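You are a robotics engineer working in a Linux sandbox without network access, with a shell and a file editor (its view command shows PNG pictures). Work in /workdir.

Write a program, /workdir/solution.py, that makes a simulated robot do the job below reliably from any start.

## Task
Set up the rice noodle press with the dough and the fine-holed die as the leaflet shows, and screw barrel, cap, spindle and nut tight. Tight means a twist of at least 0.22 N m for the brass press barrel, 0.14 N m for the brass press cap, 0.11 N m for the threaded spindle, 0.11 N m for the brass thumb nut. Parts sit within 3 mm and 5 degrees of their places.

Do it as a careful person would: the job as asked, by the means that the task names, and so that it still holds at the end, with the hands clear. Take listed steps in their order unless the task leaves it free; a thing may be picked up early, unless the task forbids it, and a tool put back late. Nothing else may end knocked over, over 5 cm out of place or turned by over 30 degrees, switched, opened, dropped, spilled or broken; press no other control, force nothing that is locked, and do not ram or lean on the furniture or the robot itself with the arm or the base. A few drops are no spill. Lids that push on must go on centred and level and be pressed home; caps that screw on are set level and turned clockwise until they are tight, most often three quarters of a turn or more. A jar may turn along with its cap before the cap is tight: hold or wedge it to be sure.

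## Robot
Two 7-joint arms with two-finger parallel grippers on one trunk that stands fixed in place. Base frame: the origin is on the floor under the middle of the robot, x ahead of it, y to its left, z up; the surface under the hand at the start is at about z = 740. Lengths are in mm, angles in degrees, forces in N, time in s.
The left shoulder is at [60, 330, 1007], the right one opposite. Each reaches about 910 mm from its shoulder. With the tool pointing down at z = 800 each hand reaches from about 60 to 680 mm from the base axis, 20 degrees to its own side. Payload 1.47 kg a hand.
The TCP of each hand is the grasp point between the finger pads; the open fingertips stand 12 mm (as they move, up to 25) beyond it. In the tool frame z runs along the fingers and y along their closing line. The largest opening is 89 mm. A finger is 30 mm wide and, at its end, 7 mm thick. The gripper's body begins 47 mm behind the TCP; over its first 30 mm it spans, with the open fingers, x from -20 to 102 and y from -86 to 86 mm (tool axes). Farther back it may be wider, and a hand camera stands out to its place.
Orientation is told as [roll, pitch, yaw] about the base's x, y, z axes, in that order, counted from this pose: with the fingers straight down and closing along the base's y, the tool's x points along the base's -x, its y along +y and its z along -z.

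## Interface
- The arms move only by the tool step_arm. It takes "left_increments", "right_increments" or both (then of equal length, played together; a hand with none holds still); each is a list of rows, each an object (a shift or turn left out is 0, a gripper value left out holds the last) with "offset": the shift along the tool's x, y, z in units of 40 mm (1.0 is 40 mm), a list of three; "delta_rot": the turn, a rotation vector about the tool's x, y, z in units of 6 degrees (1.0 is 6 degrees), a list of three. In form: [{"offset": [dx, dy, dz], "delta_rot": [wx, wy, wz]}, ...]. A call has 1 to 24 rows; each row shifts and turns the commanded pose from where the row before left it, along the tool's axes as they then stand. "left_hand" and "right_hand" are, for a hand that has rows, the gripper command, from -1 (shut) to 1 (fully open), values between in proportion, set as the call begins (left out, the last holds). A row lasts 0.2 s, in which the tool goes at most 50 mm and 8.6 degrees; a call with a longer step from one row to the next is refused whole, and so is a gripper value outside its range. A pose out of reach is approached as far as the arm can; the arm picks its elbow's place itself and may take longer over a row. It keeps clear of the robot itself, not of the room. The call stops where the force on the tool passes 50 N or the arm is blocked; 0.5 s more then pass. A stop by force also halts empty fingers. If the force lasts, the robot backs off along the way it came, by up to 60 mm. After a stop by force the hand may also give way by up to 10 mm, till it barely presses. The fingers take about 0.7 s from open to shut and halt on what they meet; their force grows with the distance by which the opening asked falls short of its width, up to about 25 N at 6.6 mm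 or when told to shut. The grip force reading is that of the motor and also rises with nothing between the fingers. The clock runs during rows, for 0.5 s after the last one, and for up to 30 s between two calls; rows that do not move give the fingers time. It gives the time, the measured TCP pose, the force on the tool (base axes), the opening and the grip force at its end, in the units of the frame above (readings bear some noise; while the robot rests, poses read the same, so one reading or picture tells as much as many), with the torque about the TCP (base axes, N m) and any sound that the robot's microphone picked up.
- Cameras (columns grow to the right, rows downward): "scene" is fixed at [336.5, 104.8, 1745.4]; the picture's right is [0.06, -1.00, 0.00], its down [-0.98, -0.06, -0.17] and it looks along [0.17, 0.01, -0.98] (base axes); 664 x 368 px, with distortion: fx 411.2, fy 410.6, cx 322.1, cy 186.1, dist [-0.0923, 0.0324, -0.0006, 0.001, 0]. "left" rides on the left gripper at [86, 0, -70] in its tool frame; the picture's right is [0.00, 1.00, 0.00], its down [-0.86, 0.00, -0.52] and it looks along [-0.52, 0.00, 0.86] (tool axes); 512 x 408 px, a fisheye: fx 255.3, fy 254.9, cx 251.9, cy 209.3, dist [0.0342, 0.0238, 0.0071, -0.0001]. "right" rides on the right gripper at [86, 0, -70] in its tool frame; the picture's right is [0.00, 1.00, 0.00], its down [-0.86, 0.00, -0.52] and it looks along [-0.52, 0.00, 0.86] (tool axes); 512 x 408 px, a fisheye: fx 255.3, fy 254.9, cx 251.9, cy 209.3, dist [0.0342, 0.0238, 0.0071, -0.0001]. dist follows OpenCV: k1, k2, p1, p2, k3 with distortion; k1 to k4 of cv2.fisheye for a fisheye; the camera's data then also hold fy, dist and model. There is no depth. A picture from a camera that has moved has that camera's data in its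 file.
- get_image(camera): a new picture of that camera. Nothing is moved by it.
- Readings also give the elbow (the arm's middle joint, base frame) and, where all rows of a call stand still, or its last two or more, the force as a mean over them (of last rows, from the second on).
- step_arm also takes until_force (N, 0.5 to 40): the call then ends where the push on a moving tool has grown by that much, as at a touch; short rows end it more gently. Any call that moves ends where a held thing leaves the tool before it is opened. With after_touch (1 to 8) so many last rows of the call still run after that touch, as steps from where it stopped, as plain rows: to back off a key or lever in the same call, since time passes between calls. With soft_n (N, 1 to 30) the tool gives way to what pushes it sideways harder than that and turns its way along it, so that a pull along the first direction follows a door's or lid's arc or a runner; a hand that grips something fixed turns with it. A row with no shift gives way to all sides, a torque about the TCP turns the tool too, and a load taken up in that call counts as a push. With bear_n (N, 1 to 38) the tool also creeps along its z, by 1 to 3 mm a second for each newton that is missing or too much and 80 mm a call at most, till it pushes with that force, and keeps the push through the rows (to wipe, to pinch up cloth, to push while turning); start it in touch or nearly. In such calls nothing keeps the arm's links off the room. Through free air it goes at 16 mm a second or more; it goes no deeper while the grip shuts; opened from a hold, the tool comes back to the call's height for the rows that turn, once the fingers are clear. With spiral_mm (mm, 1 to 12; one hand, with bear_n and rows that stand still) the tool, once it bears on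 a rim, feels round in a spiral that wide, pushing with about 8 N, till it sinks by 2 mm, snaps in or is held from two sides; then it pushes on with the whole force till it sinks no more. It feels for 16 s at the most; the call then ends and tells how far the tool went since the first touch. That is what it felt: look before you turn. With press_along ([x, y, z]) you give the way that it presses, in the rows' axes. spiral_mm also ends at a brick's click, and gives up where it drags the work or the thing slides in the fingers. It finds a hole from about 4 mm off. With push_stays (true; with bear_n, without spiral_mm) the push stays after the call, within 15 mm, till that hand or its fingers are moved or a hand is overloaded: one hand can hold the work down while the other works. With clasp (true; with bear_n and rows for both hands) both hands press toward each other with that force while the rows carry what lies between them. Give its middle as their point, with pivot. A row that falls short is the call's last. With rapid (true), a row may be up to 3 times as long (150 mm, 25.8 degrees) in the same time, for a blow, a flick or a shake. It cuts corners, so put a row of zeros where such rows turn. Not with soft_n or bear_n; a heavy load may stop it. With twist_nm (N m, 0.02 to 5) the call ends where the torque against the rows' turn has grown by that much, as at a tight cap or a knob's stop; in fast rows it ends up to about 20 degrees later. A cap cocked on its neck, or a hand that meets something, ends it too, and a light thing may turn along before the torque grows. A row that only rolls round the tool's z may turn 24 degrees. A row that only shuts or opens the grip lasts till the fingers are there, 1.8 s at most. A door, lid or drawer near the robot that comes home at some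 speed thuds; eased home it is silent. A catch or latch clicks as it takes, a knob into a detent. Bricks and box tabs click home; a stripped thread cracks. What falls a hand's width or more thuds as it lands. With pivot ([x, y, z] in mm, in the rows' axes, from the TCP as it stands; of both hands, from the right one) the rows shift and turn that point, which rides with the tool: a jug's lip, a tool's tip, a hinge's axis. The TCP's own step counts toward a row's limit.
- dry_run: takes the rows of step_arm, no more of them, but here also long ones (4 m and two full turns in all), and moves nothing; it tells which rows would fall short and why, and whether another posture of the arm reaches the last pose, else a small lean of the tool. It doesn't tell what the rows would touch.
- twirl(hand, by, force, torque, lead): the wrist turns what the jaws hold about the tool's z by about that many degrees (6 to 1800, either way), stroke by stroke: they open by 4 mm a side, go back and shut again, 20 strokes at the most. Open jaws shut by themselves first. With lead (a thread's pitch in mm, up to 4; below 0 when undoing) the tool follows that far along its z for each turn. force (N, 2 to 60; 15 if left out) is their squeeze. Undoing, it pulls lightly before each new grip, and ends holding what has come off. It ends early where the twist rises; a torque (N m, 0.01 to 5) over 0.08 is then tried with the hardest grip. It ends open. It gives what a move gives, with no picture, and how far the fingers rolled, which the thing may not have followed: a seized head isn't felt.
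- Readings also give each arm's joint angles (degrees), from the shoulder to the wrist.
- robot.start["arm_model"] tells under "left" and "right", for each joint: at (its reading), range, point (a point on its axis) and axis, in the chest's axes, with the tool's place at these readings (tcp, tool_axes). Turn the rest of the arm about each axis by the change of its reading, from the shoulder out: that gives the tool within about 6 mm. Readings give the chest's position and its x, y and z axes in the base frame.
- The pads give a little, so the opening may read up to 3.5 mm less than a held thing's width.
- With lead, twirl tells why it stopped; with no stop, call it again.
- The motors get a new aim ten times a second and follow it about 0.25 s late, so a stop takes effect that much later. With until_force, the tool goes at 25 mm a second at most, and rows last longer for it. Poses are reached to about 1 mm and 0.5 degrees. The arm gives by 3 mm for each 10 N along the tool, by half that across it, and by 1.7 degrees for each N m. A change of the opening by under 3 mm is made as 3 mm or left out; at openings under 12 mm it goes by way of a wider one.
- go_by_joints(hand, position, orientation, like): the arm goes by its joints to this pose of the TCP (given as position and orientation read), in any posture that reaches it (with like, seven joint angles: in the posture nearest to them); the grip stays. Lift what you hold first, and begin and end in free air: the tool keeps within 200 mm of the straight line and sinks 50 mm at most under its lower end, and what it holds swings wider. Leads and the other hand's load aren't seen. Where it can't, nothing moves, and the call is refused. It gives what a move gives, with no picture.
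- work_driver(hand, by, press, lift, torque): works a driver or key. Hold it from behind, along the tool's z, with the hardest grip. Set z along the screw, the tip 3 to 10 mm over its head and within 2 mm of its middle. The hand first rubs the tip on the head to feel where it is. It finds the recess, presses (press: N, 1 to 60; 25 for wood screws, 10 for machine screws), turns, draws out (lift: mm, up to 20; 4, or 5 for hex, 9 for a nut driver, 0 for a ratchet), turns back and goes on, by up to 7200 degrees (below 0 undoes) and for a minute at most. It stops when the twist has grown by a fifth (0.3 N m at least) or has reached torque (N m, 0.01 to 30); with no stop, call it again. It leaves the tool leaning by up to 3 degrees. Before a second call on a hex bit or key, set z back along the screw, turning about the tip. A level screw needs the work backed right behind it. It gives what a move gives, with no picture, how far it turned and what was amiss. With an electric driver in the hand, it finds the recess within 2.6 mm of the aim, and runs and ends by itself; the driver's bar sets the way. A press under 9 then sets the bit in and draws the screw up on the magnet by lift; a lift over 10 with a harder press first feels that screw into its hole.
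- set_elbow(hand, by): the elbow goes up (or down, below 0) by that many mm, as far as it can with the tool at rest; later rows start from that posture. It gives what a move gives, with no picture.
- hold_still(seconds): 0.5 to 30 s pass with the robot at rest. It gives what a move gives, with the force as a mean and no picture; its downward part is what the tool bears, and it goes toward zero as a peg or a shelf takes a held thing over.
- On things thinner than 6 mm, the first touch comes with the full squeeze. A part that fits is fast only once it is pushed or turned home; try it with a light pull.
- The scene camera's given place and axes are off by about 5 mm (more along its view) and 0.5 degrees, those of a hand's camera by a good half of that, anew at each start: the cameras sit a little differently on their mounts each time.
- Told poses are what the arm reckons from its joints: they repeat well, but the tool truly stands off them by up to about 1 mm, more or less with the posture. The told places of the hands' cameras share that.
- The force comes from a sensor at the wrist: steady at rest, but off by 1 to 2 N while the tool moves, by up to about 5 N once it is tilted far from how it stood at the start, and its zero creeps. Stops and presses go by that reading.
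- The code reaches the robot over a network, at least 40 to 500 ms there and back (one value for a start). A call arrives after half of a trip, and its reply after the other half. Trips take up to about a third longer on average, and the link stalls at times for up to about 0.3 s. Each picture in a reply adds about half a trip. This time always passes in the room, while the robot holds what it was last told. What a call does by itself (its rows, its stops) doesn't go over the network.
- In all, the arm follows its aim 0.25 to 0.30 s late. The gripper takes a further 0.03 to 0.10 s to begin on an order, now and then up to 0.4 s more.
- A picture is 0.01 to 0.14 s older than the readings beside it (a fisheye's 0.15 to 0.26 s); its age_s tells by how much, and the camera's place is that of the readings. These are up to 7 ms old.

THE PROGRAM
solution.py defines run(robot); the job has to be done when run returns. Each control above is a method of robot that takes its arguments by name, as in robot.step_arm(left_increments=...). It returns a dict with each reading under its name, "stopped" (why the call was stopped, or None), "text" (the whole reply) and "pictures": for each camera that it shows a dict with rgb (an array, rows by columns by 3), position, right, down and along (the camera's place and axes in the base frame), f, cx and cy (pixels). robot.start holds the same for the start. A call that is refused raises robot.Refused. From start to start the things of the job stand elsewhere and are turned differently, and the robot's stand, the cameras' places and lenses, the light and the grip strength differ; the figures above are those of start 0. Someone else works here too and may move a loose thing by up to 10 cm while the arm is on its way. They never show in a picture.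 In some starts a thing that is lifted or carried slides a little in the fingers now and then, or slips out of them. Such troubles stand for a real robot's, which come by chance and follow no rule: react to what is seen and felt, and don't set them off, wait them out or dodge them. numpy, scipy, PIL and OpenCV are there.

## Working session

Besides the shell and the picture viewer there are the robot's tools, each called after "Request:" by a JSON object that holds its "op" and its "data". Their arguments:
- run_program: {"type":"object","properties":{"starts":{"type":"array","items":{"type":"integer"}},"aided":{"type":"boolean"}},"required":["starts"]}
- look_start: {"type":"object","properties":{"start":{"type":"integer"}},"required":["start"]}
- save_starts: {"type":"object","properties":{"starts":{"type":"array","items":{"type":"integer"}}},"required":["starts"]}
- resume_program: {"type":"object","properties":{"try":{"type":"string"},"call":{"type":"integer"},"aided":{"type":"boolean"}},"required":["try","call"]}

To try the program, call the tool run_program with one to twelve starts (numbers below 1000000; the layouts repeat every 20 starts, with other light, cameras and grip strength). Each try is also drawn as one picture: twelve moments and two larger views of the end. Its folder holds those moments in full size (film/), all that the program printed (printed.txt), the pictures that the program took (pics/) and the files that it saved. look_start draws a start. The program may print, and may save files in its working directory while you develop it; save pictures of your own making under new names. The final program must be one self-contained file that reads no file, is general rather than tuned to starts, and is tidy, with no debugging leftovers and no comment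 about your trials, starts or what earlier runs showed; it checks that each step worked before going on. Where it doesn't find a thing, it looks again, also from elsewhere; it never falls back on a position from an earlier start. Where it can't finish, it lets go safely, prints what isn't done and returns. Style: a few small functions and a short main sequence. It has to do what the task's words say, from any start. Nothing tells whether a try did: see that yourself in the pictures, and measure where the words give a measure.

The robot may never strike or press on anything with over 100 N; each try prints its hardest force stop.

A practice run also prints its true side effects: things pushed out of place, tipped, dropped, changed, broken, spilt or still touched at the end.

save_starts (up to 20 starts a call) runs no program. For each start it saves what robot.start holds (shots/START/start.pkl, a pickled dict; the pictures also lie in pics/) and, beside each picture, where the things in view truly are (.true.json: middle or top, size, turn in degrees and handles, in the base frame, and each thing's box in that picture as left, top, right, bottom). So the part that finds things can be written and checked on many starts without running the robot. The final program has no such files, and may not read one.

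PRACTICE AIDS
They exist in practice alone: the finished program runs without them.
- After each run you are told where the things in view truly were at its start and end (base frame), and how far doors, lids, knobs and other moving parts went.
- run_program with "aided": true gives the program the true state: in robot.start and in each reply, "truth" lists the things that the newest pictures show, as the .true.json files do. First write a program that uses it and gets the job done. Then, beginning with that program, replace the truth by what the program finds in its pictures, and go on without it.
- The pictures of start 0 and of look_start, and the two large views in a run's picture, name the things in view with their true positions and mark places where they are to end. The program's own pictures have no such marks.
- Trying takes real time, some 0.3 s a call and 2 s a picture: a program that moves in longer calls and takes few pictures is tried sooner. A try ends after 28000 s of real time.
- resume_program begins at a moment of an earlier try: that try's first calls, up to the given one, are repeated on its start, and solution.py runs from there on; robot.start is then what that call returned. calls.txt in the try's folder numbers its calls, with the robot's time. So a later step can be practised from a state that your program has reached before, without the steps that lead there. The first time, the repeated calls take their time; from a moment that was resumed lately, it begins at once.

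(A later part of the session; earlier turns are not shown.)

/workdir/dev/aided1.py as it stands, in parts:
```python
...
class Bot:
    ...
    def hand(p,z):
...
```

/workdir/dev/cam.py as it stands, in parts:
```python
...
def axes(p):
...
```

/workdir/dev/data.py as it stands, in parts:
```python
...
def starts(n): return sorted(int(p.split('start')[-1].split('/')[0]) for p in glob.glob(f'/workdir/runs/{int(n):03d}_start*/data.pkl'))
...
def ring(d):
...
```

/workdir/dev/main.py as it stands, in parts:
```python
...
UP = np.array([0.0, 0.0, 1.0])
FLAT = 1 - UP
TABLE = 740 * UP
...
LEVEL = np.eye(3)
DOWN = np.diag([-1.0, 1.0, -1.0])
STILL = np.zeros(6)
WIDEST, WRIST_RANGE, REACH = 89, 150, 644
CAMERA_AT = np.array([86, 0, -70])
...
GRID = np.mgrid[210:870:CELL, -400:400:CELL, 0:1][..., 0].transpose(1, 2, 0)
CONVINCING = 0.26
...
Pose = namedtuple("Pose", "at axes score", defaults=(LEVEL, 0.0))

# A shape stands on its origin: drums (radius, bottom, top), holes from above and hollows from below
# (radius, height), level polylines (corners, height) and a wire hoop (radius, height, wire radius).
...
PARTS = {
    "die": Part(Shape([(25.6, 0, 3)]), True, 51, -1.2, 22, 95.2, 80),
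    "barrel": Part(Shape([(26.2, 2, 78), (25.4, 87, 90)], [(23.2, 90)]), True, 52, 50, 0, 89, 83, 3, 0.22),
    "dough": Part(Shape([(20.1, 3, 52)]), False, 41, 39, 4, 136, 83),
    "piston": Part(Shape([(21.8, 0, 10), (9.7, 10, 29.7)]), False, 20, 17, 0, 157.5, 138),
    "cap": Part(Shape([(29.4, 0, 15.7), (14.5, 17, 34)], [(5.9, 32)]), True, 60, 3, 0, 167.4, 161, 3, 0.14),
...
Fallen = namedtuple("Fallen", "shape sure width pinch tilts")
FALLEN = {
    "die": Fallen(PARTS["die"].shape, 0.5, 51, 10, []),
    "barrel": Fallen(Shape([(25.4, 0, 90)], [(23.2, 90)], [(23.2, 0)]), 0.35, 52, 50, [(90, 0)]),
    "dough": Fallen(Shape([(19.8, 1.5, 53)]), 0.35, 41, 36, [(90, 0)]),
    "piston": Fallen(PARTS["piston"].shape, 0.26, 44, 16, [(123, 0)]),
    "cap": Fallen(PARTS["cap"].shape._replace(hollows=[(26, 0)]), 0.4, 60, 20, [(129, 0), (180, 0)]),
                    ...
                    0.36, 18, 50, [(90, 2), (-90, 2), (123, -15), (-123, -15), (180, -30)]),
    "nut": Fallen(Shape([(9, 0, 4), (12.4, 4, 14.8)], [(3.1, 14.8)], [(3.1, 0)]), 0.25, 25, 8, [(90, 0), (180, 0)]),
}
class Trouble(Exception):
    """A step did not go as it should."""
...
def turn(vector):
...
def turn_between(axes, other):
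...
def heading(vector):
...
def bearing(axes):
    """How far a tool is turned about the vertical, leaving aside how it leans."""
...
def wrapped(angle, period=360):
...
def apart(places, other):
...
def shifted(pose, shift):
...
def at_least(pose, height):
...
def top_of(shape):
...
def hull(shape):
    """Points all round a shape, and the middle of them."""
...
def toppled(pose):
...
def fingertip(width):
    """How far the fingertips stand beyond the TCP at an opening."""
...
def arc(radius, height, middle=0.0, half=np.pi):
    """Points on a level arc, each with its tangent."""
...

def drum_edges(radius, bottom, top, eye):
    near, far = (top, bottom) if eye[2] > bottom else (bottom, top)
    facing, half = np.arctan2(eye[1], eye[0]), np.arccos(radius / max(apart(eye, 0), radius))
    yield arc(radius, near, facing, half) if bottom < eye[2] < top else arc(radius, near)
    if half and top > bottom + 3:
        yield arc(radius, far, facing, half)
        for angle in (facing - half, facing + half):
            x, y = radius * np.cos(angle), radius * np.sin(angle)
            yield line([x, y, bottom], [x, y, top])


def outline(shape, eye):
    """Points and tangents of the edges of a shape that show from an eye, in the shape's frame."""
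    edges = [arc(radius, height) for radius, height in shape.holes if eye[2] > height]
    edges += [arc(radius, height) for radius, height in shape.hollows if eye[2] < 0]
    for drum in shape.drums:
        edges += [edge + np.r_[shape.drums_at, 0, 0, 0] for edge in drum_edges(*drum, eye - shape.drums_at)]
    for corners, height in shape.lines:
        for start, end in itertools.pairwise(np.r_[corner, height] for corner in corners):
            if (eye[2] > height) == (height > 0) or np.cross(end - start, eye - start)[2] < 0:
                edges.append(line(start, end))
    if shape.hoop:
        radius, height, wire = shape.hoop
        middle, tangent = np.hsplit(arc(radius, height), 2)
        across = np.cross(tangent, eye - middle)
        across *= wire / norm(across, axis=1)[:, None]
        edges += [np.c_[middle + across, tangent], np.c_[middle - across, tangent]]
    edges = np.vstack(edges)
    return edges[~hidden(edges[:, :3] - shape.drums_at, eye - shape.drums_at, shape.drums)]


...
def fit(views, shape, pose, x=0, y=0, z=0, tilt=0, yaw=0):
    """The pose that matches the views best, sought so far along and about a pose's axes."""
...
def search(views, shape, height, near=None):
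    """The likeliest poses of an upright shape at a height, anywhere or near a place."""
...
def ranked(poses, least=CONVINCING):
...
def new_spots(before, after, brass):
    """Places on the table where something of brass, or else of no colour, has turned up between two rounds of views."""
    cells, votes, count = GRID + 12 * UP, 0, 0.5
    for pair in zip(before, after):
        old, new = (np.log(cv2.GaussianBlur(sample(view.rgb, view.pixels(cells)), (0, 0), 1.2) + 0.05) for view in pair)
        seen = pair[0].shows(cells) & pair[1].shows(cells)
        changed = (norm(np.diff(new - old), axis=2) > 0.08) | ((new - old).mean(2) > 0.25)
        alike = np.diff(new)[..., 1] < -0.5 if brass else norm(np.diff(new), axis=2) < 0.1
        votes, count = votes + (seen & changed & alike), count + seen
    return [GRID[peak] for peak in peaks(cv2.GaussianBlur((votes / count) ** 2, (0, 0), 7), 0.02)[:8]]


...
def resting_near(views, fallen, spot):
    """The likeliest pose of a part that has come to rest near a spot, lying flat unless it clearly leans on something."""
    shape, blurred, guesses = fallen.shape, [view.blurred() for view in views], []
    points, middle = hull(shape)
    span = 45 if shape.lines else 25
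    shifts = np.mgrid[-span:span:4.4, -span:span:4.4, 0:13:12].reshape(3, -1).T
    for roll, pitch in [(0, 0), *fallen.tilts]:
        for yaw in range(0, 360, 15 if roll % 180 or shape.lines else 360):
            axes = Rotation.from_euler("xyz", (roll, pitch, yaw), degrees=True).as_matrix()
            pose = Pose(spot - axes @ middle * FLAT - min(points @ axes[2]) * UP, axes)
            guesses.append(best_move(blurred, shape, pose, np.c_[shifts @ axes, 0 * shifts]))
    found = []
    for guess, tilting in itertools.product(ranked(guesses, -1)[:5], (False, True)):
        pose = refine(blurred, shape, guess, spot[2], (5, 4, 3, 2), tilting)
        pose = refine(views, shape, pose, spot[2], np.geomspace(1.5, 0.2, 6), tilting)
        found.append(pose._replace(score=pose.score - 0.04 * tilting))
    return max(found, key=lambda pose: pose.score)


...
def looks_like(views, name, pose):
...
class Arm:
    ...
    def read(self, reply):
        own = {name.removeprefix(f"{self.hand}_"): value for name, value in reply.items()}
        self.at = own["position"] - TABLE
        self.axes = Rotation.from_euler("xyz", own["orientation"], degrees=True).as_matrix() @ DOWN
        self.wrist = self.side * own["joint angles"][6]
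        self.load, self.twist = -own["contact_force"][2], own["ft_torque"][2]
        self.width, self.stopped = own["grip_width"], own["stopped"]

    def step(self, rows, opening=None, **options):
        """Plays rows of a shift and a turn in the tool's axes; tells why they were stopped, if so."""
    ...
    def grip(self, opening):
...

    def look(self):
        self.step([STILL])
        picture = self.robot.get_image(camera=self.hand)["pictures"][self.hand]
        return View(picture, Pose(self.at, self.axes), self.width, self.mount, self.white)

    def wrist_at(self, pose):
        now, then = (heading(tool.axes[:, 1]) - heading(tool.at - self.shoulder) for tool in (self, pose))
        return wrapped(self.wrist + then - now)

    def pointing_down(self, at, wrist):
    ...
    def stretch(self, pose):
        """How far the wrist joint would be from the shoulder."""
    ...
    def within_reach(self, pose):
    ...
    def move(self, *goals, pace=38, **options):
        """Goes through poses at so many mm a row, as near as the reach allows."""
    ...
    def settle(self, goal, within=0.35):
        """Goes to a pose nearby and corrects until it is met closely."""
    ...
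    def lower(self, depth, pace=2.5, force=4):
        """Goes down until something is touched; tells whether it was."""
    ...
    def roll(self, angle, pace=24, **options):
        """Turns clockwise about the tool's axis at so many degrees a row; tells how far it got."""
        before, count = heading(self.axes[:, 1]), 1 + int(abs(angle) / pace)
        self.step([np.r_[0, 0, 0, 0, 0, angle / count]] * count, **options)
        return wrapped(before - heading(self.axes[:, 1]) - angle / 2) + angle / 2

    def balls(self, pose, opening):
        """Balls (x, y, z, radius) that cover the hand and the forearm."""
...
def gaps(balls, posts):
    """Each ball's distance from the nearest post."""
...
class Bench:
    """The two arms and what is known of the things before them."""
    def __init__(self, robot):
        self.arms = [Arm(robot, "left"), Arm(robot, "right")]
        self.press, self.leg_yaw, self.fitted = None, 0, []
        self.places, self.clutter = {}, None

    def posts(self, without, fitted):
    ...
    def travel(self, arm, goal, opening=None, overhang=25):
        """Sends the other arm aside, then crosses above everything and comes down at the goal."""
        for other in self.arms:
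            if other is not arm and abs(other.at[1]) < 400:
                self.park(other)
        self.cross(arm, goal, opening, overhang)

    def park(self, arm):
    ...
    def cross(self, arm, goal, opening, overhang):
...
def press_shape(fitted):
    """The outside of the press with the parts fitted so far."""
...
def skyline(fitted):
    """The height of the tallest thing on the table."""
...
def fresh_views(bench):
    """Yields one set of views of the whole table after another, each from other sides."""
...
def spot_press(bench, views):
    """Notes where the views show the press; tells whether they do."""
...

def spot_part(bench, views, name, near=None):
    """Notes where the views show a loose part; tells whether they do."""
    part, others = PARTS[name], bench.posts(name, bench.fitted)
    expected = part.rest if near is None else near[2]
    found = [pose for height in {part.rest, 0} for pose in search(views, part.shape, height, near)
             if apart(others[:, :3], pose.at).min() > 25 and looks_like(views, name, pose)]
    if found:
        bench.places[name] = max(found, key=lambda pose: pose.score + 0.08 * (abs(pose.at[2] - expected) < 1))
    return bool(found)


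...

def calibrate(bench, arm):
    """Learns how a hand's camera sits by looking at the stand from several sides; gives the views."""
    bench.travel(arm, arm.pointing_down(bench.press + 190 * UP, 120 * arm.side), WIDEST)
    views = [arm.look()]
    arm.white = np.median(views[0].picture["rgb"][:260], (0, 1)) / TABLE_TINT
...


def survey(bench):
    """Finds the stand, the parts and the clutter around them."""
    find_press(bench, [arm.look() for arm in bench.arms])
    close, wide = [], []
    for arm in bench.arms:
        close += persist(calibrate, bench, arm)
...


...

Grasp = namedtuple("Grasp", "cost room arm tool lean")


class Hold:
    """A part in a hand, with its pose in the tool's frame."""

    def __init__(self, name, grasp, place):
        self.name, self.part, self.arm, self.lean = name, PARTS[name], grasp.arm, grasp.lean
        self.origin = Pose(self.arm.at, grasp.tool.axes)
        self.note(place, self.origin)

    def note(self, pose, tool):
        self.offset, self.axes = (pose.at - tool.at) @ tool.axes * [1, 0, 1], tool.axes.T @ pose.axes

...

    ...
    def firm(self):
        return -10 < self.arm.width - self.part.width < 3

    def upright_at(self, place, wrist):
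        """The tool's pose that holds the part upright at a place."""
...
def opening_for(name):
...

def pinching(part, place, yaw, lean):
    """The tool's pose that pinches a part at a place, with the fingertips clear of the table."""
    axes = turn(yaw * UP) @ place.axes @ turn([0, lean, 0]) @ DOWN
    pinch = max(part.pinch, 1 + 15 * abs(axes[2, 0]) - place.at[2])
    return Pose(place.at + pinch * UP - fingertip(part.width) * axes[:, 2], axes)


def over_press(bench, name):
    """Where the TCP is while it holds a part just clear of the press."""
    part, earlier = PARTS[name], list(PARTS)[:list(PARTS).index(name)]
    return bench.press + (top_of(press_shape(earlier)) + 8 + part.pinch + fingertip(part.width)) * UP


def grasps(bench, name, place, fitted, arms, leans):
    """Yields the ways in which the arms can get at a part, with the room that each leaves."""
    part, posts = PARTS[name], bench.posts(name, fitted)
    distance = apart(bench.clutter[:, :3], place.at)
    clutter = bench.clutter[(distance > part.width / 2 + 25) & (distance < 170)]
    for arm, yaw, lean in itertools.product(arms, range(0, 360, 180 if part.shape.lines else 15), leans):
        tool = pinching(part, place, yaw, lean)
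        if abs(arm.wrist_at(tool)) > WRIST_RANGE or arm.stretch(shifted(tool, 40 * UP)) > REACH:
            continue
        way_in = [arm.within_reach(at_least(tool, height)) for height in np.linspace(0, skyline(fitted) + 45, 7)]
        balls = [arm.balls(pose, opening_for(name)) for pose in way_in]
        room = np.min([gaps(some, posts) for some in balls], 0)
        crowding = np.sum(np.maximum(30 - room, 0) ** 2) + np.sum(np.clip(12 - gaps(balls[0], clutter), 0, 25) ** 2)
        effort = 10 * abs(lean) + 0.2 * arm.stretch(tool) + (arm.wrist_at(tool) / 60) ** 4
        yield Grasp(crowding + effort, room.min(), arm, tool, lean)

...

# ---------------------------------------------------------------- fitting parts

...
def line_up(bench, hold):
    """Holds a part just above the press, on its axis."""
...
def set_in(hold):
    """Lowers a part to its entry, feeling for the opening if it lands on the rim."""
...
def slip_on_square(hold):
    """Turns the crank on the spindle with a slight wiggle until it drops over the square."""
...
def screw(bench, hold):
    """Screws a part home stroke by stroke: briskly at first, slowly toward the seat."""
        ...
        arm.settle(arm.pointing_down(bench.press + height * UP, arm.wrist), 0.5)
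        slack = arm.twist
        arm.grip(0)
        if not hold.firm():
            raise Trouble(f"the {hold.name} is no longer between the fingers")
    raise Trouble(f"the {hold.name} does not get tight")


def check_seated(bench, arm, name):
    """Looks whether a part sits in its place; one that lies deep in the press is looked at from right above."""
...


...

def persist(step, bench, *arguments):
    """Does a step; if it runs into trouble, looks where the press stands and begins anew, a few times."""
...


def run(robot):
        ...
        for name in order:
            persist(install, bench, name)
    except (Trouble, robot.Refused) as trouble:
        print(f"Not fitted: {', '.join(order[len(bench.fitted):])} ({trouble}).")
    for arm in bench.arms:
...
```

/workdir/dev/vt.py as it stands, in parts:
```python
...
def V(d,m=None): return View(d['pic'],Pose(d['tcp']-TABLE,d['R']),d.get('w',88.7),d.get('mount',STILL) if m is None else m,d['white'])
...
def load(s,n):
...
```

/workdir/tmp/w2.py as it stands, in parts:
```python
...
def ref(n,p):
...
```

```bash
cd /workdir; cat > dev/ed.py <<'E'
s=open('/workdir/dev/main.py').read()
def rep(a,b,n=1):
    global s
    assert s.count(a)==n,(s.count(a),a)
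    s=s.replace(a,b)
def between(a,b,new):
    global s
    i=s.index(a); j=s.index(b,i); s=s[:i]+new+s[j:]
def save(): open('/workdir/dev/main.py','w').write(s)
E
cd dev; python - <<'E'
from ed import *
between("# A shape stands on its origin","STAND =",'''# A shape stands on its origin: drums (radius, bottom, top) that show so many lines along them, holes from
# above and hollows from below (radius, height), level polylines (corners, height) and a wire hoop (radius,
# height, wire radius).
Shape = namedtuple("Shape", "drums holes hollows lines hoop ribs drums_at", defaults=((), (), (), None, 2, 0 * UP))
''')
rep('''    "nut": Fallen(Shape([(9, 0, 4), (12.4, 4, 14.8)], [(3.1, 14.8)], [(3.1, 0)]), 0.25, 25, 8, [(90, 0), (180, 0)]),''',
'''    "nut": Fallen(Shape([(9, 0, 4), (12.4, 4, 14.8)], [(3.1, 14.8)], [(3.1, 0)], ribs=5),
                  0.21, 25, 8, [(90, 0), (180, 0)]),''')
rep("def drum_edges(radius, bottom, top, eye):","def drum_edges(radius, bottom, top, ribs, eye):")
rep("for angle in (facing - half, facing + half):","for angle in np.linspace(facing - half, facing + half, ribs):")
rep("    for drum in shape.drums:\n        edges += [edge + np.r_[shape.drums_at, 0, 0, 0] for edge in drum_edges(*drum, eye - shape.drums_at)]\n",
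"    for drum in shape.drums:\n        edges += [edge + np.r_[axis, 0, 0, 0] for edge in drum_edges(*drum, shape.ribs, eye - axis)]\n")
rep('''    edges = [arc(radius, height) for radius, height in shape.holes if''','''    axis = shape.drums_at
    edges = [arc(radius, height) for radius, height in shape.holes if''')
rep("edges[:, :3] - shape.drums_at, eye - shape.drums_at, shape.drums","edges[:, :3] - axis, eye - axis, shape.drums")
rep("range(0, 360, 15 if roll % 180 or shape.lines else 360)","range(0, 360, 10 if roll % 180 or shape.lines else 360)")
rep("ranked(guesses, -1)[:5]","ranked(guesses, -1)[:8]")
rep("now, then = (heading(tool.axes[:, 1]) - heading(tool.at - self.shoulder) for tool in (self, pose))","now, then = (bearing(tool.axes) - heading(tool.at - self.shoulder) for tool in (self, pose))")
rep("before, count = heading(self.axes[:, 1]),","before, count = bearing(self.axes),")
rep("wrapped(before - heading(self.axes[:, 1]) - angle / 2)","wrapped(before - bearing(self.axes) - angle / 2)")
rep('''self.width, self.stopped = own["grip_width"], own["stopped"]''','''self.width, self.squeeze, self.stopped = own["grip_width"], own["gripper_force"], own["stopped"]''')
rep('''    def look(self):
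        self.step([STILL])''','''    def holds(self, width):
        return -10 < self.width - width < 3 and self.squeeze > 1.5

    def look(self):
        self.step([STILL])''')
rep("self.places, self.clutter = {}, None\n","self.places, self.clutter, self.first_views = {}, None, []\n\n    def other(self, arm):\n        return self.arms[arm is self.arms[0]]\n\n    def nearest_arm(self, place):\n        return min(self.arms, key=lambda arm: apart(arm.shoulder, place))\n")
rep('''        for other in self.arms:
            if other is not arm and abs(other.at[1]) < 400:
                self.park(other)
''','''        if abs(self.other(arm).at[1]) < 400:
            self.park(self.other(arm))
''')
between("def spot_part(","def calibrate(",'''def spot_part(bench, views, name):
    """Notes where the views show a loose part, near where it was if that is known; tells whether they do."""
    part, was, others = PARTS[name], bench.places.pop(name, None), bench.posts(name, bench.fitted)
    found = [pose for height in {part.rest, 0} for pose in search(views, part.shape, height, was and was.at)
             if apart(others[:, :3], pose.at).min() > 25]
    found += ranked([fit(views, part.shape, was, 4, 4)] if was else [])
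    found = [pose for pose in found if looks_like(views, name, pose)]
    if found:
        expected = was.at[2] if was else part.rest
        bench.places[name] = max(found, key=lambda pose: pose.score + 0.08 * (abs(pose.at[2] - expected) < 2))
    return bool(found)


def look_closely(bench, place):
    """Views of a place from three sides, from as low as there is room."""
    arm, posts, views = bench.nearest_arm(place), np.vstack([bench.posts(None, bench.fitted), bench.clutter]), []
    for wrist in (-120, 0, 120):
        tool = arm.pointing_down(place + 85 * UP, wrist)
        while gaps(arm.balls(arm.within_reach(tool), WIDEST), posts).min() < 12:
            tool = shifted(tool, 10 * UP)
        bench.travel(arm, tool, WIDEST)
        views.append(arm.look())
    return views


def spot_fallen(bench, views, name):
    """Notes how a part lies that has fallen on the table or the press since the survey; tells whether it has."""
    part, fallen, leads = PARTS[name], FALLEN[name], []
    on_press = bench.press + max(part.entry - 2, top_of(press_shape(bench.fitted)) - 12) * UP
    for spot in [on_press, *new_spots(bench.first_views, views, part.brass)]:
        guess = resting_near(views, fallen, spot)
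        novelty = guess.score - fit(bench.first_views, fallen.shape, guess, 1.5, 1.5, 1.5).score
        leads.append((novelty, spot[2], guess.at + guess.axes @ hull(fallen.shape)[1]))
    for novelty, floor, middle in sorted(leads, key=lambda lead: -lead[0])[:4]:
        if novelty < 0.05:
            break
        close = look_closely(bench, middle)
        pose = resting_near(close, fallen, middle * FLAT + floor * UP)
        if pose.score > fallen.sure and looks_like(close, name, pose):
            bench.places[name] = pose
            return True
    return False


def find_press(bench, *first_views):
    if not any(spot_press(bench, views) for views in itertools.chain(first_views, fresh_views(bench))):
        raise Trouble("the press is nowhere to be seen")


def find_part(bench, name):
    if not any(spot_fallen(bench, views, name) or spot_part(bench, views, name) for views in fresh_views(bench)):
        raise Trouble(f"the {name} is nowhere to be seen")


''')
rep('''    close, wide = [], []
''','''    close, wide = [], bench.first_views
''')
between("class Hold:","    def note(",'''class Hold:
    """A part in a hand, with its pose in the tool's frame."""

    def __init__(self, name, arm, place):
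        self.name, self.part, self.arm = name, PARTS[name], arm
        self.origin = Pose(arm.at, arm.axes)
        self.note(place, self.origin)

''')
save()
E
grep -n "grasp.tool.axes\|hold.lean\|firm()\|opening_for" main.py
```

```text
768:        if not self.firm():
796:def opening_for(name):
823:        balls = [arm.balls(pose, opening_for(name)) for pose in way_in]
851:        bench.travel(grasp.arm, shifted(grasp.tool, (top_of(part.shape) - part.pinch + 15) * UP), opening_for(name))
860:            return grasp._replace(tool=Pose(grasp.tool.at + seen.at - place.at, turn(swing) @ grasp.tool.axes))
877:    if not hold.firm():
878:        arm.grip(opening_for(name))
893:        arm.grip(opening_for(hold.name))
902:        grasp = cheapest(grasps(bench, name, place, bench.fitted, [hold.arm], [hold.lean]))
1003:        if not hold.firm():
1030:    if hold.lean or arm.stretch(Pose(over_press(bench, name), DOWN)) > REACH:
1039:        if hold.firm():
```

```bash
cd /workdir/dev; python - <<'E'
from ed import *
between("class Hold:","    def note(",'''class Hold:
    """A part in a hand, with its pose in the tool's frame."""

    def __init__(self, name, grasp):
        self.name, self.part, self.arm, self.lean = name, PARTS[name], grasp.arm, grasp.lean
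        self.origin = Pose(self.arm.at, grasp.tool.axes)
        self.note(grasp.place, self.origin)

''')
rep('"cost room arm tool lean")','"cost room arm tool lean place")')
rep("        return -10 < self.arm.width - self.part.width < 3\n","        return self.arm.holds(self.part.width)\n")
between("def opening_for(","def over_press(",'''def pinching(part, place, yaw, lean):
    """The tool's pose that pinches a part from its top, with the fingertips clear of the table."""
    axes = place.axes @ turn(yaw * UP) @ turn([0, lean, 0]) @ DOWN
    tips = Pose(place.at + part.pinch * place.axes[:, 2], axes)
    return shifted(at_least(tips, 1 + 15 * abs(axes[2, 0])), -fingertip(part.width) * axes[:, 2])


def straddling(fallen, place, yaw, lean):
    """The tool's pose that grips a toppled part across its axis, camera away from its top; None at a wrong yaw."""
    axis = place.axes[:, 2]
    axes = turn((heading(axis) + yaw) * UP) @ turn([0, lean, 0]) @ DOWN
    x, y, z = axis @ axes
    if x > 0.1 or abs(y) > 0.1 or z < -0.26:
        return None
    across = axes[:, 2] - z * axis
    middle = fallen.shape.drums_at + (fallen.pinch - 15 * norm(across)) * UP
    tips = Pose(place.at + place.axes @ middle + 10 * across, axes)
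    return shifted(at_least(tips, 2 + 15 * abs(axes[2, 0])), -fingertip(fallen.width) * axes[:, 2])


def either_end_up(name, place):
    """A part's pose, and the reversed one if both of its ends are alike."""
    if name not in ("die", "barrel", "dough"):
        return [place]
    return [place, Pose(place.at + 2 * place.axes @ hull(FALLEN[name].shape)[1], place.axes @ DOWN)]


''')
between("def over_press(","# ---------------------------------------------------------------- fitting parts",'''def reaches_press(bench, arm, name):
    """Whether an arm can hold a part just clear of the press."""
    part, earlier = PARTS[name], list(PARTS)[:list(PARTS).index(name)]
    height = top_of(press_shape(earlier)) + 8 + part.pinch + fingertip(part.width)
    return arm.stretch(Pose(bench.press + height * UP, DOWN)) < REACH


def grasps(bench, name, place, fitted, arms, leans):
    """Yields the ways in which the arms can get at a part, with the room that each leaves."""
    part, gripping = (FALLEN[name], straddling) if toppled(place) else (PARTS[name], pinching)
    posts, distance = bench.posts(name, fitted), apart(bench.clutter[:, :3], place.at)
    clutter = bench.clutter[(distance > part.width / 2 + 25) & (distance < 170)]
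    for arm, yaw, lean in itertools.product(arms, range(0, 360, 180 if part.shape.lines else 15), leans):
        tool = gripping(part, place, yaw, lean)
        if not tool or arm.stretch(shifted(tool, 40 * UP)) > REACH:
            continue
        if abs(arm.wrist_at(tool)) > WRIST_RANGE + 20 * toppled(place):
            continue
        way_in = [arm.within_reach(at_least(tool, height)) for height in np.linspace(0, skyline(fitted) + 45, 7)]
        balls = [arm.balls(pose, part.width + LEEWAY) for pose in way_in]
        room = np.min([gaps(some, posts) for some in balls], 0)
        crowding = np.sum(np.maximum(30 - room, 0) ** 2) + np.sum(np.clip(12 - gaps(balls[0], clutter), 0, 25) ** 2)
        effort = 10 * abs(lean) + 0.2 * arm.stretch(tool) + (arm.wrist_at(tool) / 60) ** 4
        yield Grasp(crowding + effort + 2e4 * abs(tool.axes[2, 1]), room.min(), arm, tool, lean, place)


def straight_grasp(bench, name, place, fitted):
    """The best roomy grasp from straight above by an arm that also reaches the press, if there is one."""
    arms = [arm for arm in bench.arms if reaches_press(bench, arm, name)]
    return cheapest(grasp for grasp in grasps(bench, name, place, fitted, arms, [0]) if grasp.room > 4)


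def cheapest(choices):
    return min(choices, key=lambda grasp: grasp.cost, default=None)


def hover(bench, name):
    """Brings an open hand just above a loose part, following it if it has been moved."""
    part, views = PARTS[name], []
    for _ in range(5):
        place = bench.places[name]
        grasp = straight_grasp(bench, name, place, bench.fitted)
        grasp = grasp or cheapest(grasps(bench, name, place, bench.fitted, bench.arms, LEANS))
        if not grasp:
            raise Trouble(f"the {name} is out of reach")
        bench.travel(grasp.arm, shifted(grasp.tool, (top_of(part.shape) - part.pinch + 15) * UP), part.width + LEEWAY)
        views = views[-1:] + [grasp.arm.look()]
        if not spot_part(bench, views, name):
            break
        seen = bench.places[name]
        if norm(seen.at - place.at) < 6 and norm(turn_between(place.axes, seen.axes)) < 10:
            tool = Pose(grasp.tool.at + seen.at - place.at, seen.axes @ place.axes.T @ grasp.tool.axes)
            return grasp._replace(tool=tool, place=seen)
    raise Trouble(f"the {name} is not where it seemed to be")


def close_on(arm, name, width):
    """Shuts the fingers on a part, softly on the dough."""
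    arm.grip(width - 8 if name == "dough" else 0)
    if not arm.holds(width):
        arm.grip(width + LEEWAY)
        raise Trouble(f"the fingers did not close on the {name}")


def pick_upright(bench, name):
    """Grips a standing part and tells how it sits in the hand."""
    part, grasp = PARTS[name], hover(bench, name)
    arm, tool = grasp.arm, grasp.tool
    del bench.places[name]
    arm.settle(at_least(tool, arm.at[2]), 0.8)
    if arm.move(tool, pace=5, until_force=6) and arm.at[2] > tool.at[2] + 2:
        raise Trouble(f"the fingers met something beside the {name}")
    place = fit([arm.look()], part.shape, grasp.place, 3, 3)
    if place.score < 0.8 * CONVINCING:
        raise Trouble(f"the {name} is not between the fingers")
    arm.settle(shifted(tool, place.at - grasp.place.at), 0.5)
    close_on(arm, name, part.width)
    return Hold(name, grasp._replace(place=place))


def pick_toppled(bench, name):
    """Grips a toppled part across its axis, if possible leaving free an arm that reaches the press."""
    fallen, places = FALLEN[name], filter(toppled, either_end_up(name, bench.places.pop(name)))
    choices = [grasp for place in places for grasp in grasps(bench, name, place, bench.fitted, bench.arms, LEANS)]
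    if not choices:
        raise Trouble(f"the fallen {name} is out of reach")
    grasp = min(choices, key=lambda grasp: grasp.cost - 1000 * reaches_press(bench, bench.other(grasp.arm), name))
    arm, above = grasp.arm, shifted(grasp.tool, (fallen.width / 2 + 30) * UP)
    bench.travel(arm, above, fallen.width + LEEWAY)
    arm.settle(above, 0.8)
    if arm.move(grasp.tool, pace=4, until_force=5):
        arm.move(shifted(arm, 3 * UP))
    close_on(arm, name, fallen.width)
    return grasp._replace(tool=Pose(arm.at, grasp.tool.axes))


def present(bench, grasp):
    """Holds a toppled part high between the arms, its top toward the other hand; gives its pose there."""
    giver, side = grasp.arm, grasp.arm.side
    offset, axes = (grasp.place.at - grasp.tool.at) @ grasp.tool.axes, grasp.tool.axes.T @ grasp.place.axes
    lean = np.degrees(np.arccos(np.clip(-axes[2, 2], -1, 1))) / 2
    meeting = Pose(np.array([380, 0, skyline(bench.fitted) + lean + 20]), turn([-lean * side, 0, 0]) @ turn(-90 * side * UP) @ DOWN)
    bench.travel(giver, meeting, overhang=40)
    giver.settle(meeting, 1)
    return Pose(giver.at + giver.axes @ offset, giver.axes @ axes)


def hand_over(bench, name, grasp):
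    """Passes a toppled part to the other hand, which takes it from its top with the fingers crosswise."""
    giver, taker, place = grasp.arm, bench.other(grasp.arm), present(bench, grasp)
    part = PARTS[name]._replace(pinch=10) if name == "nut" else PARTS[name]
    tools = [pinching(part, place, yaw, 0) for yaw in range(0, 360, 180 if part.shape.lines else 3)]
    tool = min(tools, key=lambda tool: 1000 * abs(tool.axes[:, 1] @ giver.axes[:, 1]) + abs(taker.wrist_at(tool)))
    try:
        bench.cross(taker, shifted(tool, 130 * place.axes[:, 2]), part.width + LEEWAY, 25)
        taker.settle(shifted(tool, 60 * place.axes[:, 2]), 0.8)
        taker.move(tool, pace=4, until_force=8)
        taker.settle(tool, 0.5)
        close_on(taker, name, part.width)
    except Trouble:
        taker.move(shifted(taker, 100 * place.axes[:, 2]))
        bench.travel(giver, shifted(grasp.tool, 2 * UP), overhang=40)
        raise
    finally:
        giver.grip(FALLEN[name].width + LEEWAY)
    hold = Hold(name, grasp._replace(arm=taker, tool=tool, lean=0, place=place))
    giver.move(shifted(giver, -100 * giver.axes[:, 2]))
    bench.travel(taker, taker.pointing_down(taker.at, 0), overhang=hold.offset[2] + 5)
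    hold.origin = hold.upright_at(grasp.tool.at * FLAT, 0)
    return hold


def pick(bench, name):
    """Gets a loose part into a hand, however it lies, and tells how it sits there."""
    if name not in bench.places:
        find_part(bench, name)
    if toppled(bench.places[name]):
        hold = hand_over(bench, name, pick_toppled(bench, name))
        if hold.part.rest:
            return hold
        move_to_free_spot(bench, hold, bench.fitted)
    return pick_upright(bench, name)


def put_down(bench, hold, tool):
    """Sets a held part down gently where the tool's pose puts it, or else where the hand was stopped."""
    arm = hold.arm
    try:
        bench.travel(arm, shifted(tool, 40 * UP), overhang=hold.offset[2] + 5)
        arm.settle(shifted(tool, 35 * UP), 0.7)
    finally:
        arm.lower(hold.height() + 3, pace=3)
        place = hold.pose()
        bench.places[hold.name] = Pose(place.at, turn(heading(place.axes[:, 0]) * UP))
        arm.grip(hold.part.width + LEEWAY)


def move_to_free_spot(bench, hold, fitted):
    """Puts a held part on bare table where it can be gripped straight once these parts are fitted."""
    name, cells = hold.name, GRID[::16, ::16].reshape(-1, 3)
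    room = gaps(np.c_[cells, cells[:, 2]], np.vstack([bench.clutter, bench.posts(name, bench.fitted)]))
    axes = turn(heading(hold.pose().axes[:, 0]) * UP)
    for cell in cells[np.argsort(0.1 * apart(cells, hold.origin.at) - np.minimum(room, 70))][:80]:
        place = Pose(cell - axes @ hull(FALLEN[name].shape)[1] * FLAT, axes)
        grasp = cheapest(grasps(bench, name, place, bench.fitted, [hold.arm], [hold.lean]))
        if grasp and grasp.room > 10 and straight_grasp(bench, name, shifted(place, 20 * UP), fitted):
            return put_down(bench, hold, grasp.tool)
    put_down(bench, hold, hold.origin)
    raise Trouble(f"there is no free spot for the {name}")


def make_handy(bench, name, fitted):
    """Moves a part that could not be gripped straight once these parts are fitted."""
    if name in bench.places and not PARTS[name].rest and not straight_grasp(bench, name, bench.places[name], fitted):
        move_to_free_spot(bench, pick(bench, name), fitted)


''')
rep("WIDEST, WRIST_RANGE, REACH = 89, 150, 644","WIDEST, LEEWAY, WRIST_RANGE, REACH = 89, 18, 150, 644\nLEANS = range(-24, 25, 12)")
rep('''        slack = arm.twist
        arm.grip(0)
        if not hold.firm():
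            raise Trouble(f"the {hold.name} is no longer between the fingers")
''','''        slack = arm.twist
        close_on(arm, hold.name, part.width)
''')
between("def check_seated(","def persist(",'''def is_seated(bench, arm, name, axes=LEVEL):
    """Looks whether a part sits in its place; one that lies deep in the press is looked at from right above."""
    part, deep = PARTS[name], name in ("die", "dough")
    for wrist in (np.clip(arm.wrist, -120, 120), 60, -60):
        tool = arm.pointing_down(bench.press + (skyline([*bench.fitted, name]) + 45) * UP, wrist)
        arm.move(at_least(arm, tool.at[2]))
        bench.travel(arm, shifted(tool, -70 * deep * tool.axes[:, 0]), WIDEST)
        views = [arm.look()]
        if spot_press(bench, views):
            seat = Pose(bench.press + part.seat * UP, axes)
            seen = fit(views, part.shape, shifted(seat, 4 * UP), z=7, tilt=10 * (name == "crank"))
            near = seen.score > 0.8 * CONVINCING and norm(seen.at - seat.at) < (7 if name == "crank" else 3)
            if looks_like(views, name, seat) if deep else near:
                bench.places[name] = seat
                return True
    return False


def bring_to_press(bench, hold):
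    """Takes a held part to its entry; if that fails, puts it back."""
    if hold.lean or not reaches_press(bench, hold.arm, hold.name):
        move_to_free_spot(bench, hold, bench.fitted)
        raise Trouble(f"the {hold.name} needs another grip")
    try:
        if norm(hold.pose().at - bench.press - hold.part.entry * UP) > 3:
            line_up(bench, hold)
            set_in(hold)
        if hold.name == "crank":
            slip_on_square(hold)
    except Trouble:
        if hold.firm():
            put_down(bench, hold, hold.origin)
        raise


def install(bench, name):
    """Fetches a part, fits it to the press and checks that it sits there."""
    may_have_fallen_in = name not in bench.places and name in ("die", "dough", "piston")
    if may_have_fallen_in and is_seated(bench, bench.nearest_arm(bench.press), name):
        return
    hold = pick(bench, name)
    bring_to_press(bench, hold)
    try:
        if hold.part.turns:
            screw(bench, hold)
    finally:
        hold.arm.grip(hold.part.width + 7)
    if not is_seated(bench, hold.arm, name, hold.pose().axes):
        raise Trouble(f"the {name} does not sit in its place")


''')
rep('''            persist(install, bench, name)
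''','''            persist(install, bench, name)
            bench.fitted.append(name)
''')
save()
E
python -m pyflakes main.py 2>/dev/null || python -c "import main"; awk 'length>120{print FILENAME": "FNR": "length}' main.py; wc -l main.py
```

```text
main.py: 358: 122
main.py: 612: 121
main.py: 925: 132
1167 main.py
```

```bash
cd /workdir; cat > tmp/w4.py <<'E'
import sys; sys.path.insert(0,'/workdir/dev')
from vt import *
for s in starts(13):
    D=load(s,13); o=[]
    for name,prev in (('die',':survey>calibrate'),('dough','barrel:check_seated'),('piston','dough:check_seated'),('piston','piston:check_seated')):
        ds=[d for d in D if d['tag']==prev]
        if not ds: continue
        d=ds[-2] if name=='die' else ds[-1]; v=[V(d,[x for x in D if x['hand']==d['hand']][-1]['mount'])]; part=PARTS[name]; seat=Pose(np.r_[ring(d),part.seat])
        seen=fit(v,part.shape,shifted(seat,4*UP),z=7)
        o.append(f"{name}@{prev[:6]} {int(looks_like(v,name,seat))} {seen.score:.2f} {seen.at[2]-seat.at[2]:.1f}")
    print(s,' | '.join(o))
E
python tmp/w4.py
cat > tmp/w5.py <<'E'
import sys; sys.path.insert(0,'/workdir/tmp')
from w2 import *
import copy
class Mock(FakeRobot):
    def __init__(s,k): super().__init__(k); s.s=copy.deepcopy(s.start); s.w={}
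    def step_arm(s,**kw):
        h='left' if 'left_increments' in kw else 'right'; arm=b.arms[h=='right']
        p=np.array(s.s[h+'_position'],float); R=Rotation.from_euler('xyz',s.s[h+'_orientation'],degrees=True).as_matrix()@DOWN
        for r in kw[h+'_increments']:
            assert norm(r['offset'])*40<=50 and (norm(r['delta_rot'])*6<=8.6 or norm(r['delta_rot'][:2])==0),r
            p=p+R@r['offset']*40; R=R@turn(np.array(r['delta_rot'])*6)
        s.s[h+'_joint angles']=[0]*6+[arm.side*arm.wrist_at(Pose(p-TABLE,R))]
        s.s[h+'_position']=list(p); s.s[h+'_orientation']=list(Rotation.from_matrix(R@DOWN).as_euler('xyz',degrees=True)); return s.s
import main
def fake(arm,name,w):
    LOG.append(f"{arm.hand[0]} w{arm.wrist:.0f} z{arm.at[2]:.0f}")
    if len(LOG)==2:
        g=b.other(arm); A,B=arm.balls(arm,w+18),g.balls(g,FALLEN[name].width); d=norm(A[:,None,:3]-B[:,:3],axis=2)-A[:,None,3]-B[:,3]; i=np.unravel_index(d.argmin(),d.shape)
        LOG.append(f"gap {d.min():.0f} {i[0]},{i[1]} yy {arm.axes[:,1]@g.axes[:,1]:.1f}")
main.close_on=fake
for s in (1,2,13,18):
    D=load(s,14); d=D[-1]
    for s_,n,t,p in F:
        if s_!=s or not toppled(Pose(*p)): continue
        b=Bench(Mock(s)); b.press=d['press']; b.clutter=pickle.load(open(f'runs/014_start{s}/clutter.pkl','rb')); b.places={n:ref(n,p)}; LOG=[]
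        try: g=pick_toppled(b,n); h=hand_over(b,n,g); print(s,n,t['tilt'],'lean',g.lean,'room',round(g.room),LOG,h.offset,round(np.degrees(np.arccos(min(1,h.pose().axes[2,2])))))
        except Trouble as e: print(s,n,e,t['centre'])
E
python -W ignore tmp/w5.py
```

```text
0 die@:surve 0 0.42 11.9 | dough@barrel 0 0.10 12.7 | piston@dough: 1 0.13 0.6 | piston@piston 0 0.39 -0.7
4 die@:surve 0 0.40 12.1 | dough@barrel 0 0.15 10.8 | piston@dough: 1 0.14 2.8 | piston@piston 1 0.30 0.1
6 die@:surve 0 0.36 10.8
9 die@:surve 0 0.37 10.1 | dough@barrel 0 0.13 10.0 | piston@dough: 1 0.16 2.9 | piston@piston 0 0.33 -0.6
10 die@:surve 0 0.37 12.3
11 die@:surve 0 0.39 11.8 | dough@barrel 0 0.15 10.0 | piston@dough: 1 0.16 6.5 | piston@piston 1 0.25 -0.5
12 die@:surve 0 0.36 11.2 | dough@barrel 0 0.09 5.9 | piston@dough: 1 0.20 1.3 | piston@piston 0 0.26 0.3
14 die@:surve 0 0.39 11.0 | dough@barrel 0 0.12 7.8 | piston@dough: 1 0.19 2.9 | piston@piston 0 0.32 -1.1
16 die@:surve 0 0.34 13.8 | dough@barrel 0 0.11 9.7 | piston@dough: 1 0.13 1.6 | piston@piston 0 0.31 -1.0
17 die@:surve 0 0.37 13.7 | dough@barrel 0 0.11 -2.5 | piston@dough: 1 0.14 2.4 | piston@piston 1 0.33 -0.1
18 die@:surve 0 0.39 10.0 | dough@barrel 0 0.13 5.3 | piston@dough: 1 0.13 13.1 | piston@piston 0 0.37 -0.8
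19 die@:surve 0 0.38 12.7 | dough@barrel 0 0.12 5.3 | piston@dough: 1 0.13 -2.5 | piston@piston 1 0.31 -0.3
1 barrel 90 lean 0 room 12 ['l w16 z36', 'r w-66 z222', 'gap 19 0,5 yy -0.0'] [ 0.    0.   72.31] 0
1 dough 109 lean 0 room 42 ['l w-23 z42', 'r w-63 z234', 'gap 24 2,4 yy 0.0'] [-0.    0.   62.78] 0
1 nut 180 lean 24 room 28 ['l w20 z36', 'r w-66 z243', 'gap 13 2,2 yy -0.0'] [-0.    0.   34.89] 0
1 piston 123 lean 0 room 27 ['l w-39 z40', 'r w-62 z236', 'gap 19 1,3 yy 0.0'] [-0.    0.   41.99] 0
1 spindle 92 lean 0 room 70 ['r w-15 z27', 'l w53 z226', 'gap 7 1,4 yy -0.0'] [ 0.   -0.   78.92] 0
2 barrel 90 lean 0 room 231 ['l w35 z36', 'r w-51 z223', 'gap 18 0,5 yy -0.0'] [ 0.   -0.   72.31] 0
2 cap 180 lean 0 room 31 ['r w71 z37', 'l w50 z248', 'gap 30 0,0 yy 0.0'] [-0.    0.   23.83] 0
2 crank 90 lean 12 room 22 ['r w-29 z30', 'l w46 z178', 'gap 0 9,8 yy 0.1'] [-0.   -0.   26.42] 0
2 dough 90 lean -12 room 142 ['l w5 z33', 'r w-50 z229', 'gap 18 0,5 yy -0.0'] [ 0.   -0.   62.78] 0
2 spindle 116 lean 0 room 118 ['r w116 z42', 'l w52 z235', 'gap 18 1,4 yy -0.0'] [ 0.    0.   78.92] 0
13 barrel 90 lean -12 room 2 ['l w-103 z36', 'r w-52 z228', 'gap 23 0,5 yy -0.0'] [-0.    0.   72.31] 0
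13 cap 147 lean 0 room 199 ['r w167 z51', 'l w52 z236', 'gap 29 0,0 yy 0.0'] [ 0.   -0.   23.83] 0
13 crank 150 lean -12 room -15 ['r w-11 z34', 'l w-12 z171', 'gap 30 14,2 yy 0.9'] [-0.    0.   26.42] 0
13 dough 90 lean -12 room 39 ['l w-26 z31', 'r w-52 z229', 'gap 18 0,5 yy -0.0'] [ 0.   -0.   62.78] 0
13 nut 90 lean 0 room 24 ['r w18 z27', 'l w50 z221', 'gap 3 3,5 yy 0.0'] [ 0.   -0.   34.89] 0
13 piston 123 lean 0 room 33 ['r w-74 z38', 'l w49 z236', 'gap 19 3,3 yy 0.0'] [ 0.    0.   41.99] 0
13 spindle 85 lean -24 room 91 ['r w106 z31', 'l w49 z222', 'gap 12 3,3 yy 0.0'] [ 0.   -0.   78.92] 0
18 barrel 90 lean 0 room 65 ['l w21 z36', 'r w-49 z223', 'gap 19 2,4 yy 0.0'] [ 0.    0.   72.31] 0
18 cap 129 lean 24 room 18 ['r w-4 z41', 'l w54 z219', 'gap 20 1,4 yy -0.0'] [ 0.   -0.   23.83] 0
18 crank 123 lean 0 room 272 ['r w-141 z31', 'l w44 z193', 'gap 30 1,7 yy 0.3'] [ 0.    0.   26.42] 0
18 dough 90 lean 0 room 54 ['l w124 z32', 'r w-51 z225', 'gap 15 0,5 yy -0.0'] [ 0.   -0.   62.78] 0
18 piston 122 lean -12 room -11 ['l w-42 z38', 'r w-49 z239', 'gap 17 0,3 yy -0.0'] [ 0.    0.   41.99] 0
18 spindle 84 lean 0 room 21 ['l w-47 z27', 'r w-49 z222', 'gap 4 2,4 yy 0.0'] [ 0.   -0.   78.92] 0
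```

```bash
cd /workdir; cat > tmp/w4.py <<'E'
import sys; sys.path.insert(0,'/workdir/dev')
from vt import *
for n in (12,13):
 for s in starts(n):
    D=load(s,n); o=[]
    for name,prev in (('piston','dough:check_seated'),('piston','piston:check_seated')):
        ds=[d for d in D if d['tag']==prev]
        if not ds: continue
        d=ds[-1]; v=[V(d)]; part=PARTS[name]; seat=Pose(np.r_[ring(d),part.seat]); pr=fit(v,press_shape(d['fitted']),Pose(d['press']),5,5).at; seat=Pose(pr+part.seat*UP)
        for sh in (part.shape,Shape([(9.7,10,29.7)]),Shape([(9.7,27,29.7)])):
            seen=fit(v,sh,shifted(seat,4*UP),z=7); o.append(f"{seen.score:.2f} {seen.at[2]-seat.at[2]:.1f}")
    if o: print(s,' | '.join(o))
E
python tmp/w4.py
```

```text
10 0.13 -5.9 | 0.02 -5.9 | 0.06 8.6 | 0.40 -0.7 | 0.61 -0.9 | 0.64 -0.6
16 0.15 -5.9 | 0.05 -5.8 | 0.02 9.7 | 0.37 -0.2 | 0.59 -0.2 | 0.66 -0.2
0 0.12 4.2 | 0.03 15.2 | 0.12 15.2 | 0.35 -0.2 | 0.53 -0.2 | 0.56 -0.2
4 0.13 3.0 | 0.04 13.1 | 0.13 11.9 | 0.36 -0.9 | 0.61 -0.6 | 0.63 -0.8
9 0.15 4.3 | 0.05 12.5 | 0.13 12.0 | 0.39 -1.2 | 0.61 -1.2 | 0.66 -1.2
11 0.18 5.1 | 0.08 15.2 | 0.13 15.2 | 0.36 -0.6 | 0.62 -0.6 | 0.62 -0.6
12 0.19 2.9 | 0.07 3.1 | 0.13 3.1 | 0.35 0.7 | 0.53 0.4 | 0.66 0.4
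14 0.18 2.8 | 0.10 14.3 | 0.15 15.2 | 0.31 -1.0 | 0.52 -1.0 | 0.60 -1.1
16 0.14 -7.2 | 0.03 13.4 | 0.13 13.4 | 0.30 -0.5 | 0.47 -0.5 | 0.56 -0.5
17 0.17 1.3 | 0.09 8.2 | 0.12 8.8 | 0.31 0.5 | 0.41 0.2 | 0.48 0.2
18 0.12 5.8 | 0.05 14.0 | 0.11 14.8 | 0.38 -1.0 | 0.49 -1.2 | 0.55 -1.2
19 0.13 3.8 | 0.03 12.1 | 0.12 11.9 | 0.32 0.2 | 0.52 0.5 | 0.55 0.3
```

```bash
cd /workdir/dev; python - <<'E'
from ed import *
rep('''    part, deep = PARTS[name], name in ("die", "dough")
''','''    part, deep = PARTS[name], name in ("die", "dough")
    shape = Shape(part.shape.drums[-1:]) if name == "piston" else part.shape
''')
rep("seen = fit(views, part.shape, shifted(seat, 4 * UP)","seen = fit(views, shape, shifted(seat, 4 * UP)")
rep('"""Places on the table where something of brass, or else of no colour, has turned up between two rounds of views."""','"""Places where something of brass, or else of no colour, has turned up between two rounds of views."""')
rep('''    meeting = Pose(np.array([380, 0, skyline(bench.fitted) + lean + 20]), turn([-lean * side, 0, 0]) @ turn(-90 * side * UP) @ DOWN)
''','''    meeting = Pose(np.array([380, 0, skyline(bench.fitted) + lean + 20]),
                   turn([-lean * side, 0, 0]) @ turn(-90 * side * UP) @ DOWN)
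''')
save()
E
cat > drop.py <<'E'


def _drop(bench, robot, rng, name, hold, lean=5):
    arm = hold.arm; top = shifted(arm, rng.uniform(45, 130) * UP); arm.move(top)
    way = rng.normal(size=3) * FLAT
    if lean > 20: way = arm.axes[:, 1] * -1
    arm.move(Pose(top.at, turn(way / norm(way) * lean) @ top.axes))
    arm.move(shifted(arm, 37 * UP), opening=hold.part.width + 3); arm.step([STILL] * 5)


def run(robot):
    bench = Bench(robot); rng = np.random.default_rng(int(robot.start['pictures']['left']['rgb'].sum()))
    survey(bench)
    def true(name):
        t = [v for n, v in robot.truth.items() if {'die': 'fine'}.get(name, name) in n][0]; return np.array(t['centre']) - TABLE, t['tilt']
    P = np.array([[625, 530, 588, 538, 511, 570, 609, 573, 555, 548, 638, 504, 572, 544, 628, 606, 500, 602, 566, 626], [89, 16, 23, 37, 39, -63, 28, 18, 30, 30, -25, 84, 11, -81, 29, -24, 21, -8, 84, -25]]).T
    layout = apart(P, true('press stand')[0][:2]).argmin()
    for name in [('barrel', 'cap'), ('crank', 'dough'), ('spindle', 'piston'), ('nut', 'die')][layout % 4]:
        try:
            _drop(bench, robot, rng, name, pick(bench, name), 8 if name in ('dough', 'die', 'spindle') else 19 if name == 'barrel' else 50)
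            find_part(bench, name); p = bench.places[name]; mid = hull(FALLEN[name].shape)[1]; c, t = true(name)
            print(name, 'at', c, t, 'seen', round(p.score, 2), p.at + p.axes @ mid - c, round(np.degrees(np.arccos(p.axes[2, 2].clip(-1, 1)))))
            hold = pick(bench, name); hold.arm.move(shifted(hold.arm, 30 * UP)); hold.arm.look(); p = hold.pose(); c, t = true(name)
            print(name, 'HELD', robot.t, (p.at + p.axes @ mid - c) @ hold.arm.axes, t)
            move_to_free_spot(bench, hold, [])
        except Trouble:
            pass
E
sed -i 's/^        close_on(taker, name, part.width)$/        close_on(taker, name, part.width)/' main.py
cat > ../dev/build.sh <<'E'
#!/bin/bash
# build.sh [extra files]: debug build with pictures at the handover
cd /workdir/dev; (sed 's/^        close_on(taker, name, part.width)$/        taker.look(); giver.look(); close_on(taker, name, part.width)/; s/^    close_on(arm, name, fallen.width)$/    arm.look(); close_on(arm, name, fallen.width)/' main.py; cat "$@" wrap.py) > ../solution.py
E
chmod +x build.sh; ./build.sh drop.py; cd ..; python -c "import solution"
```

```text
(no output)
```

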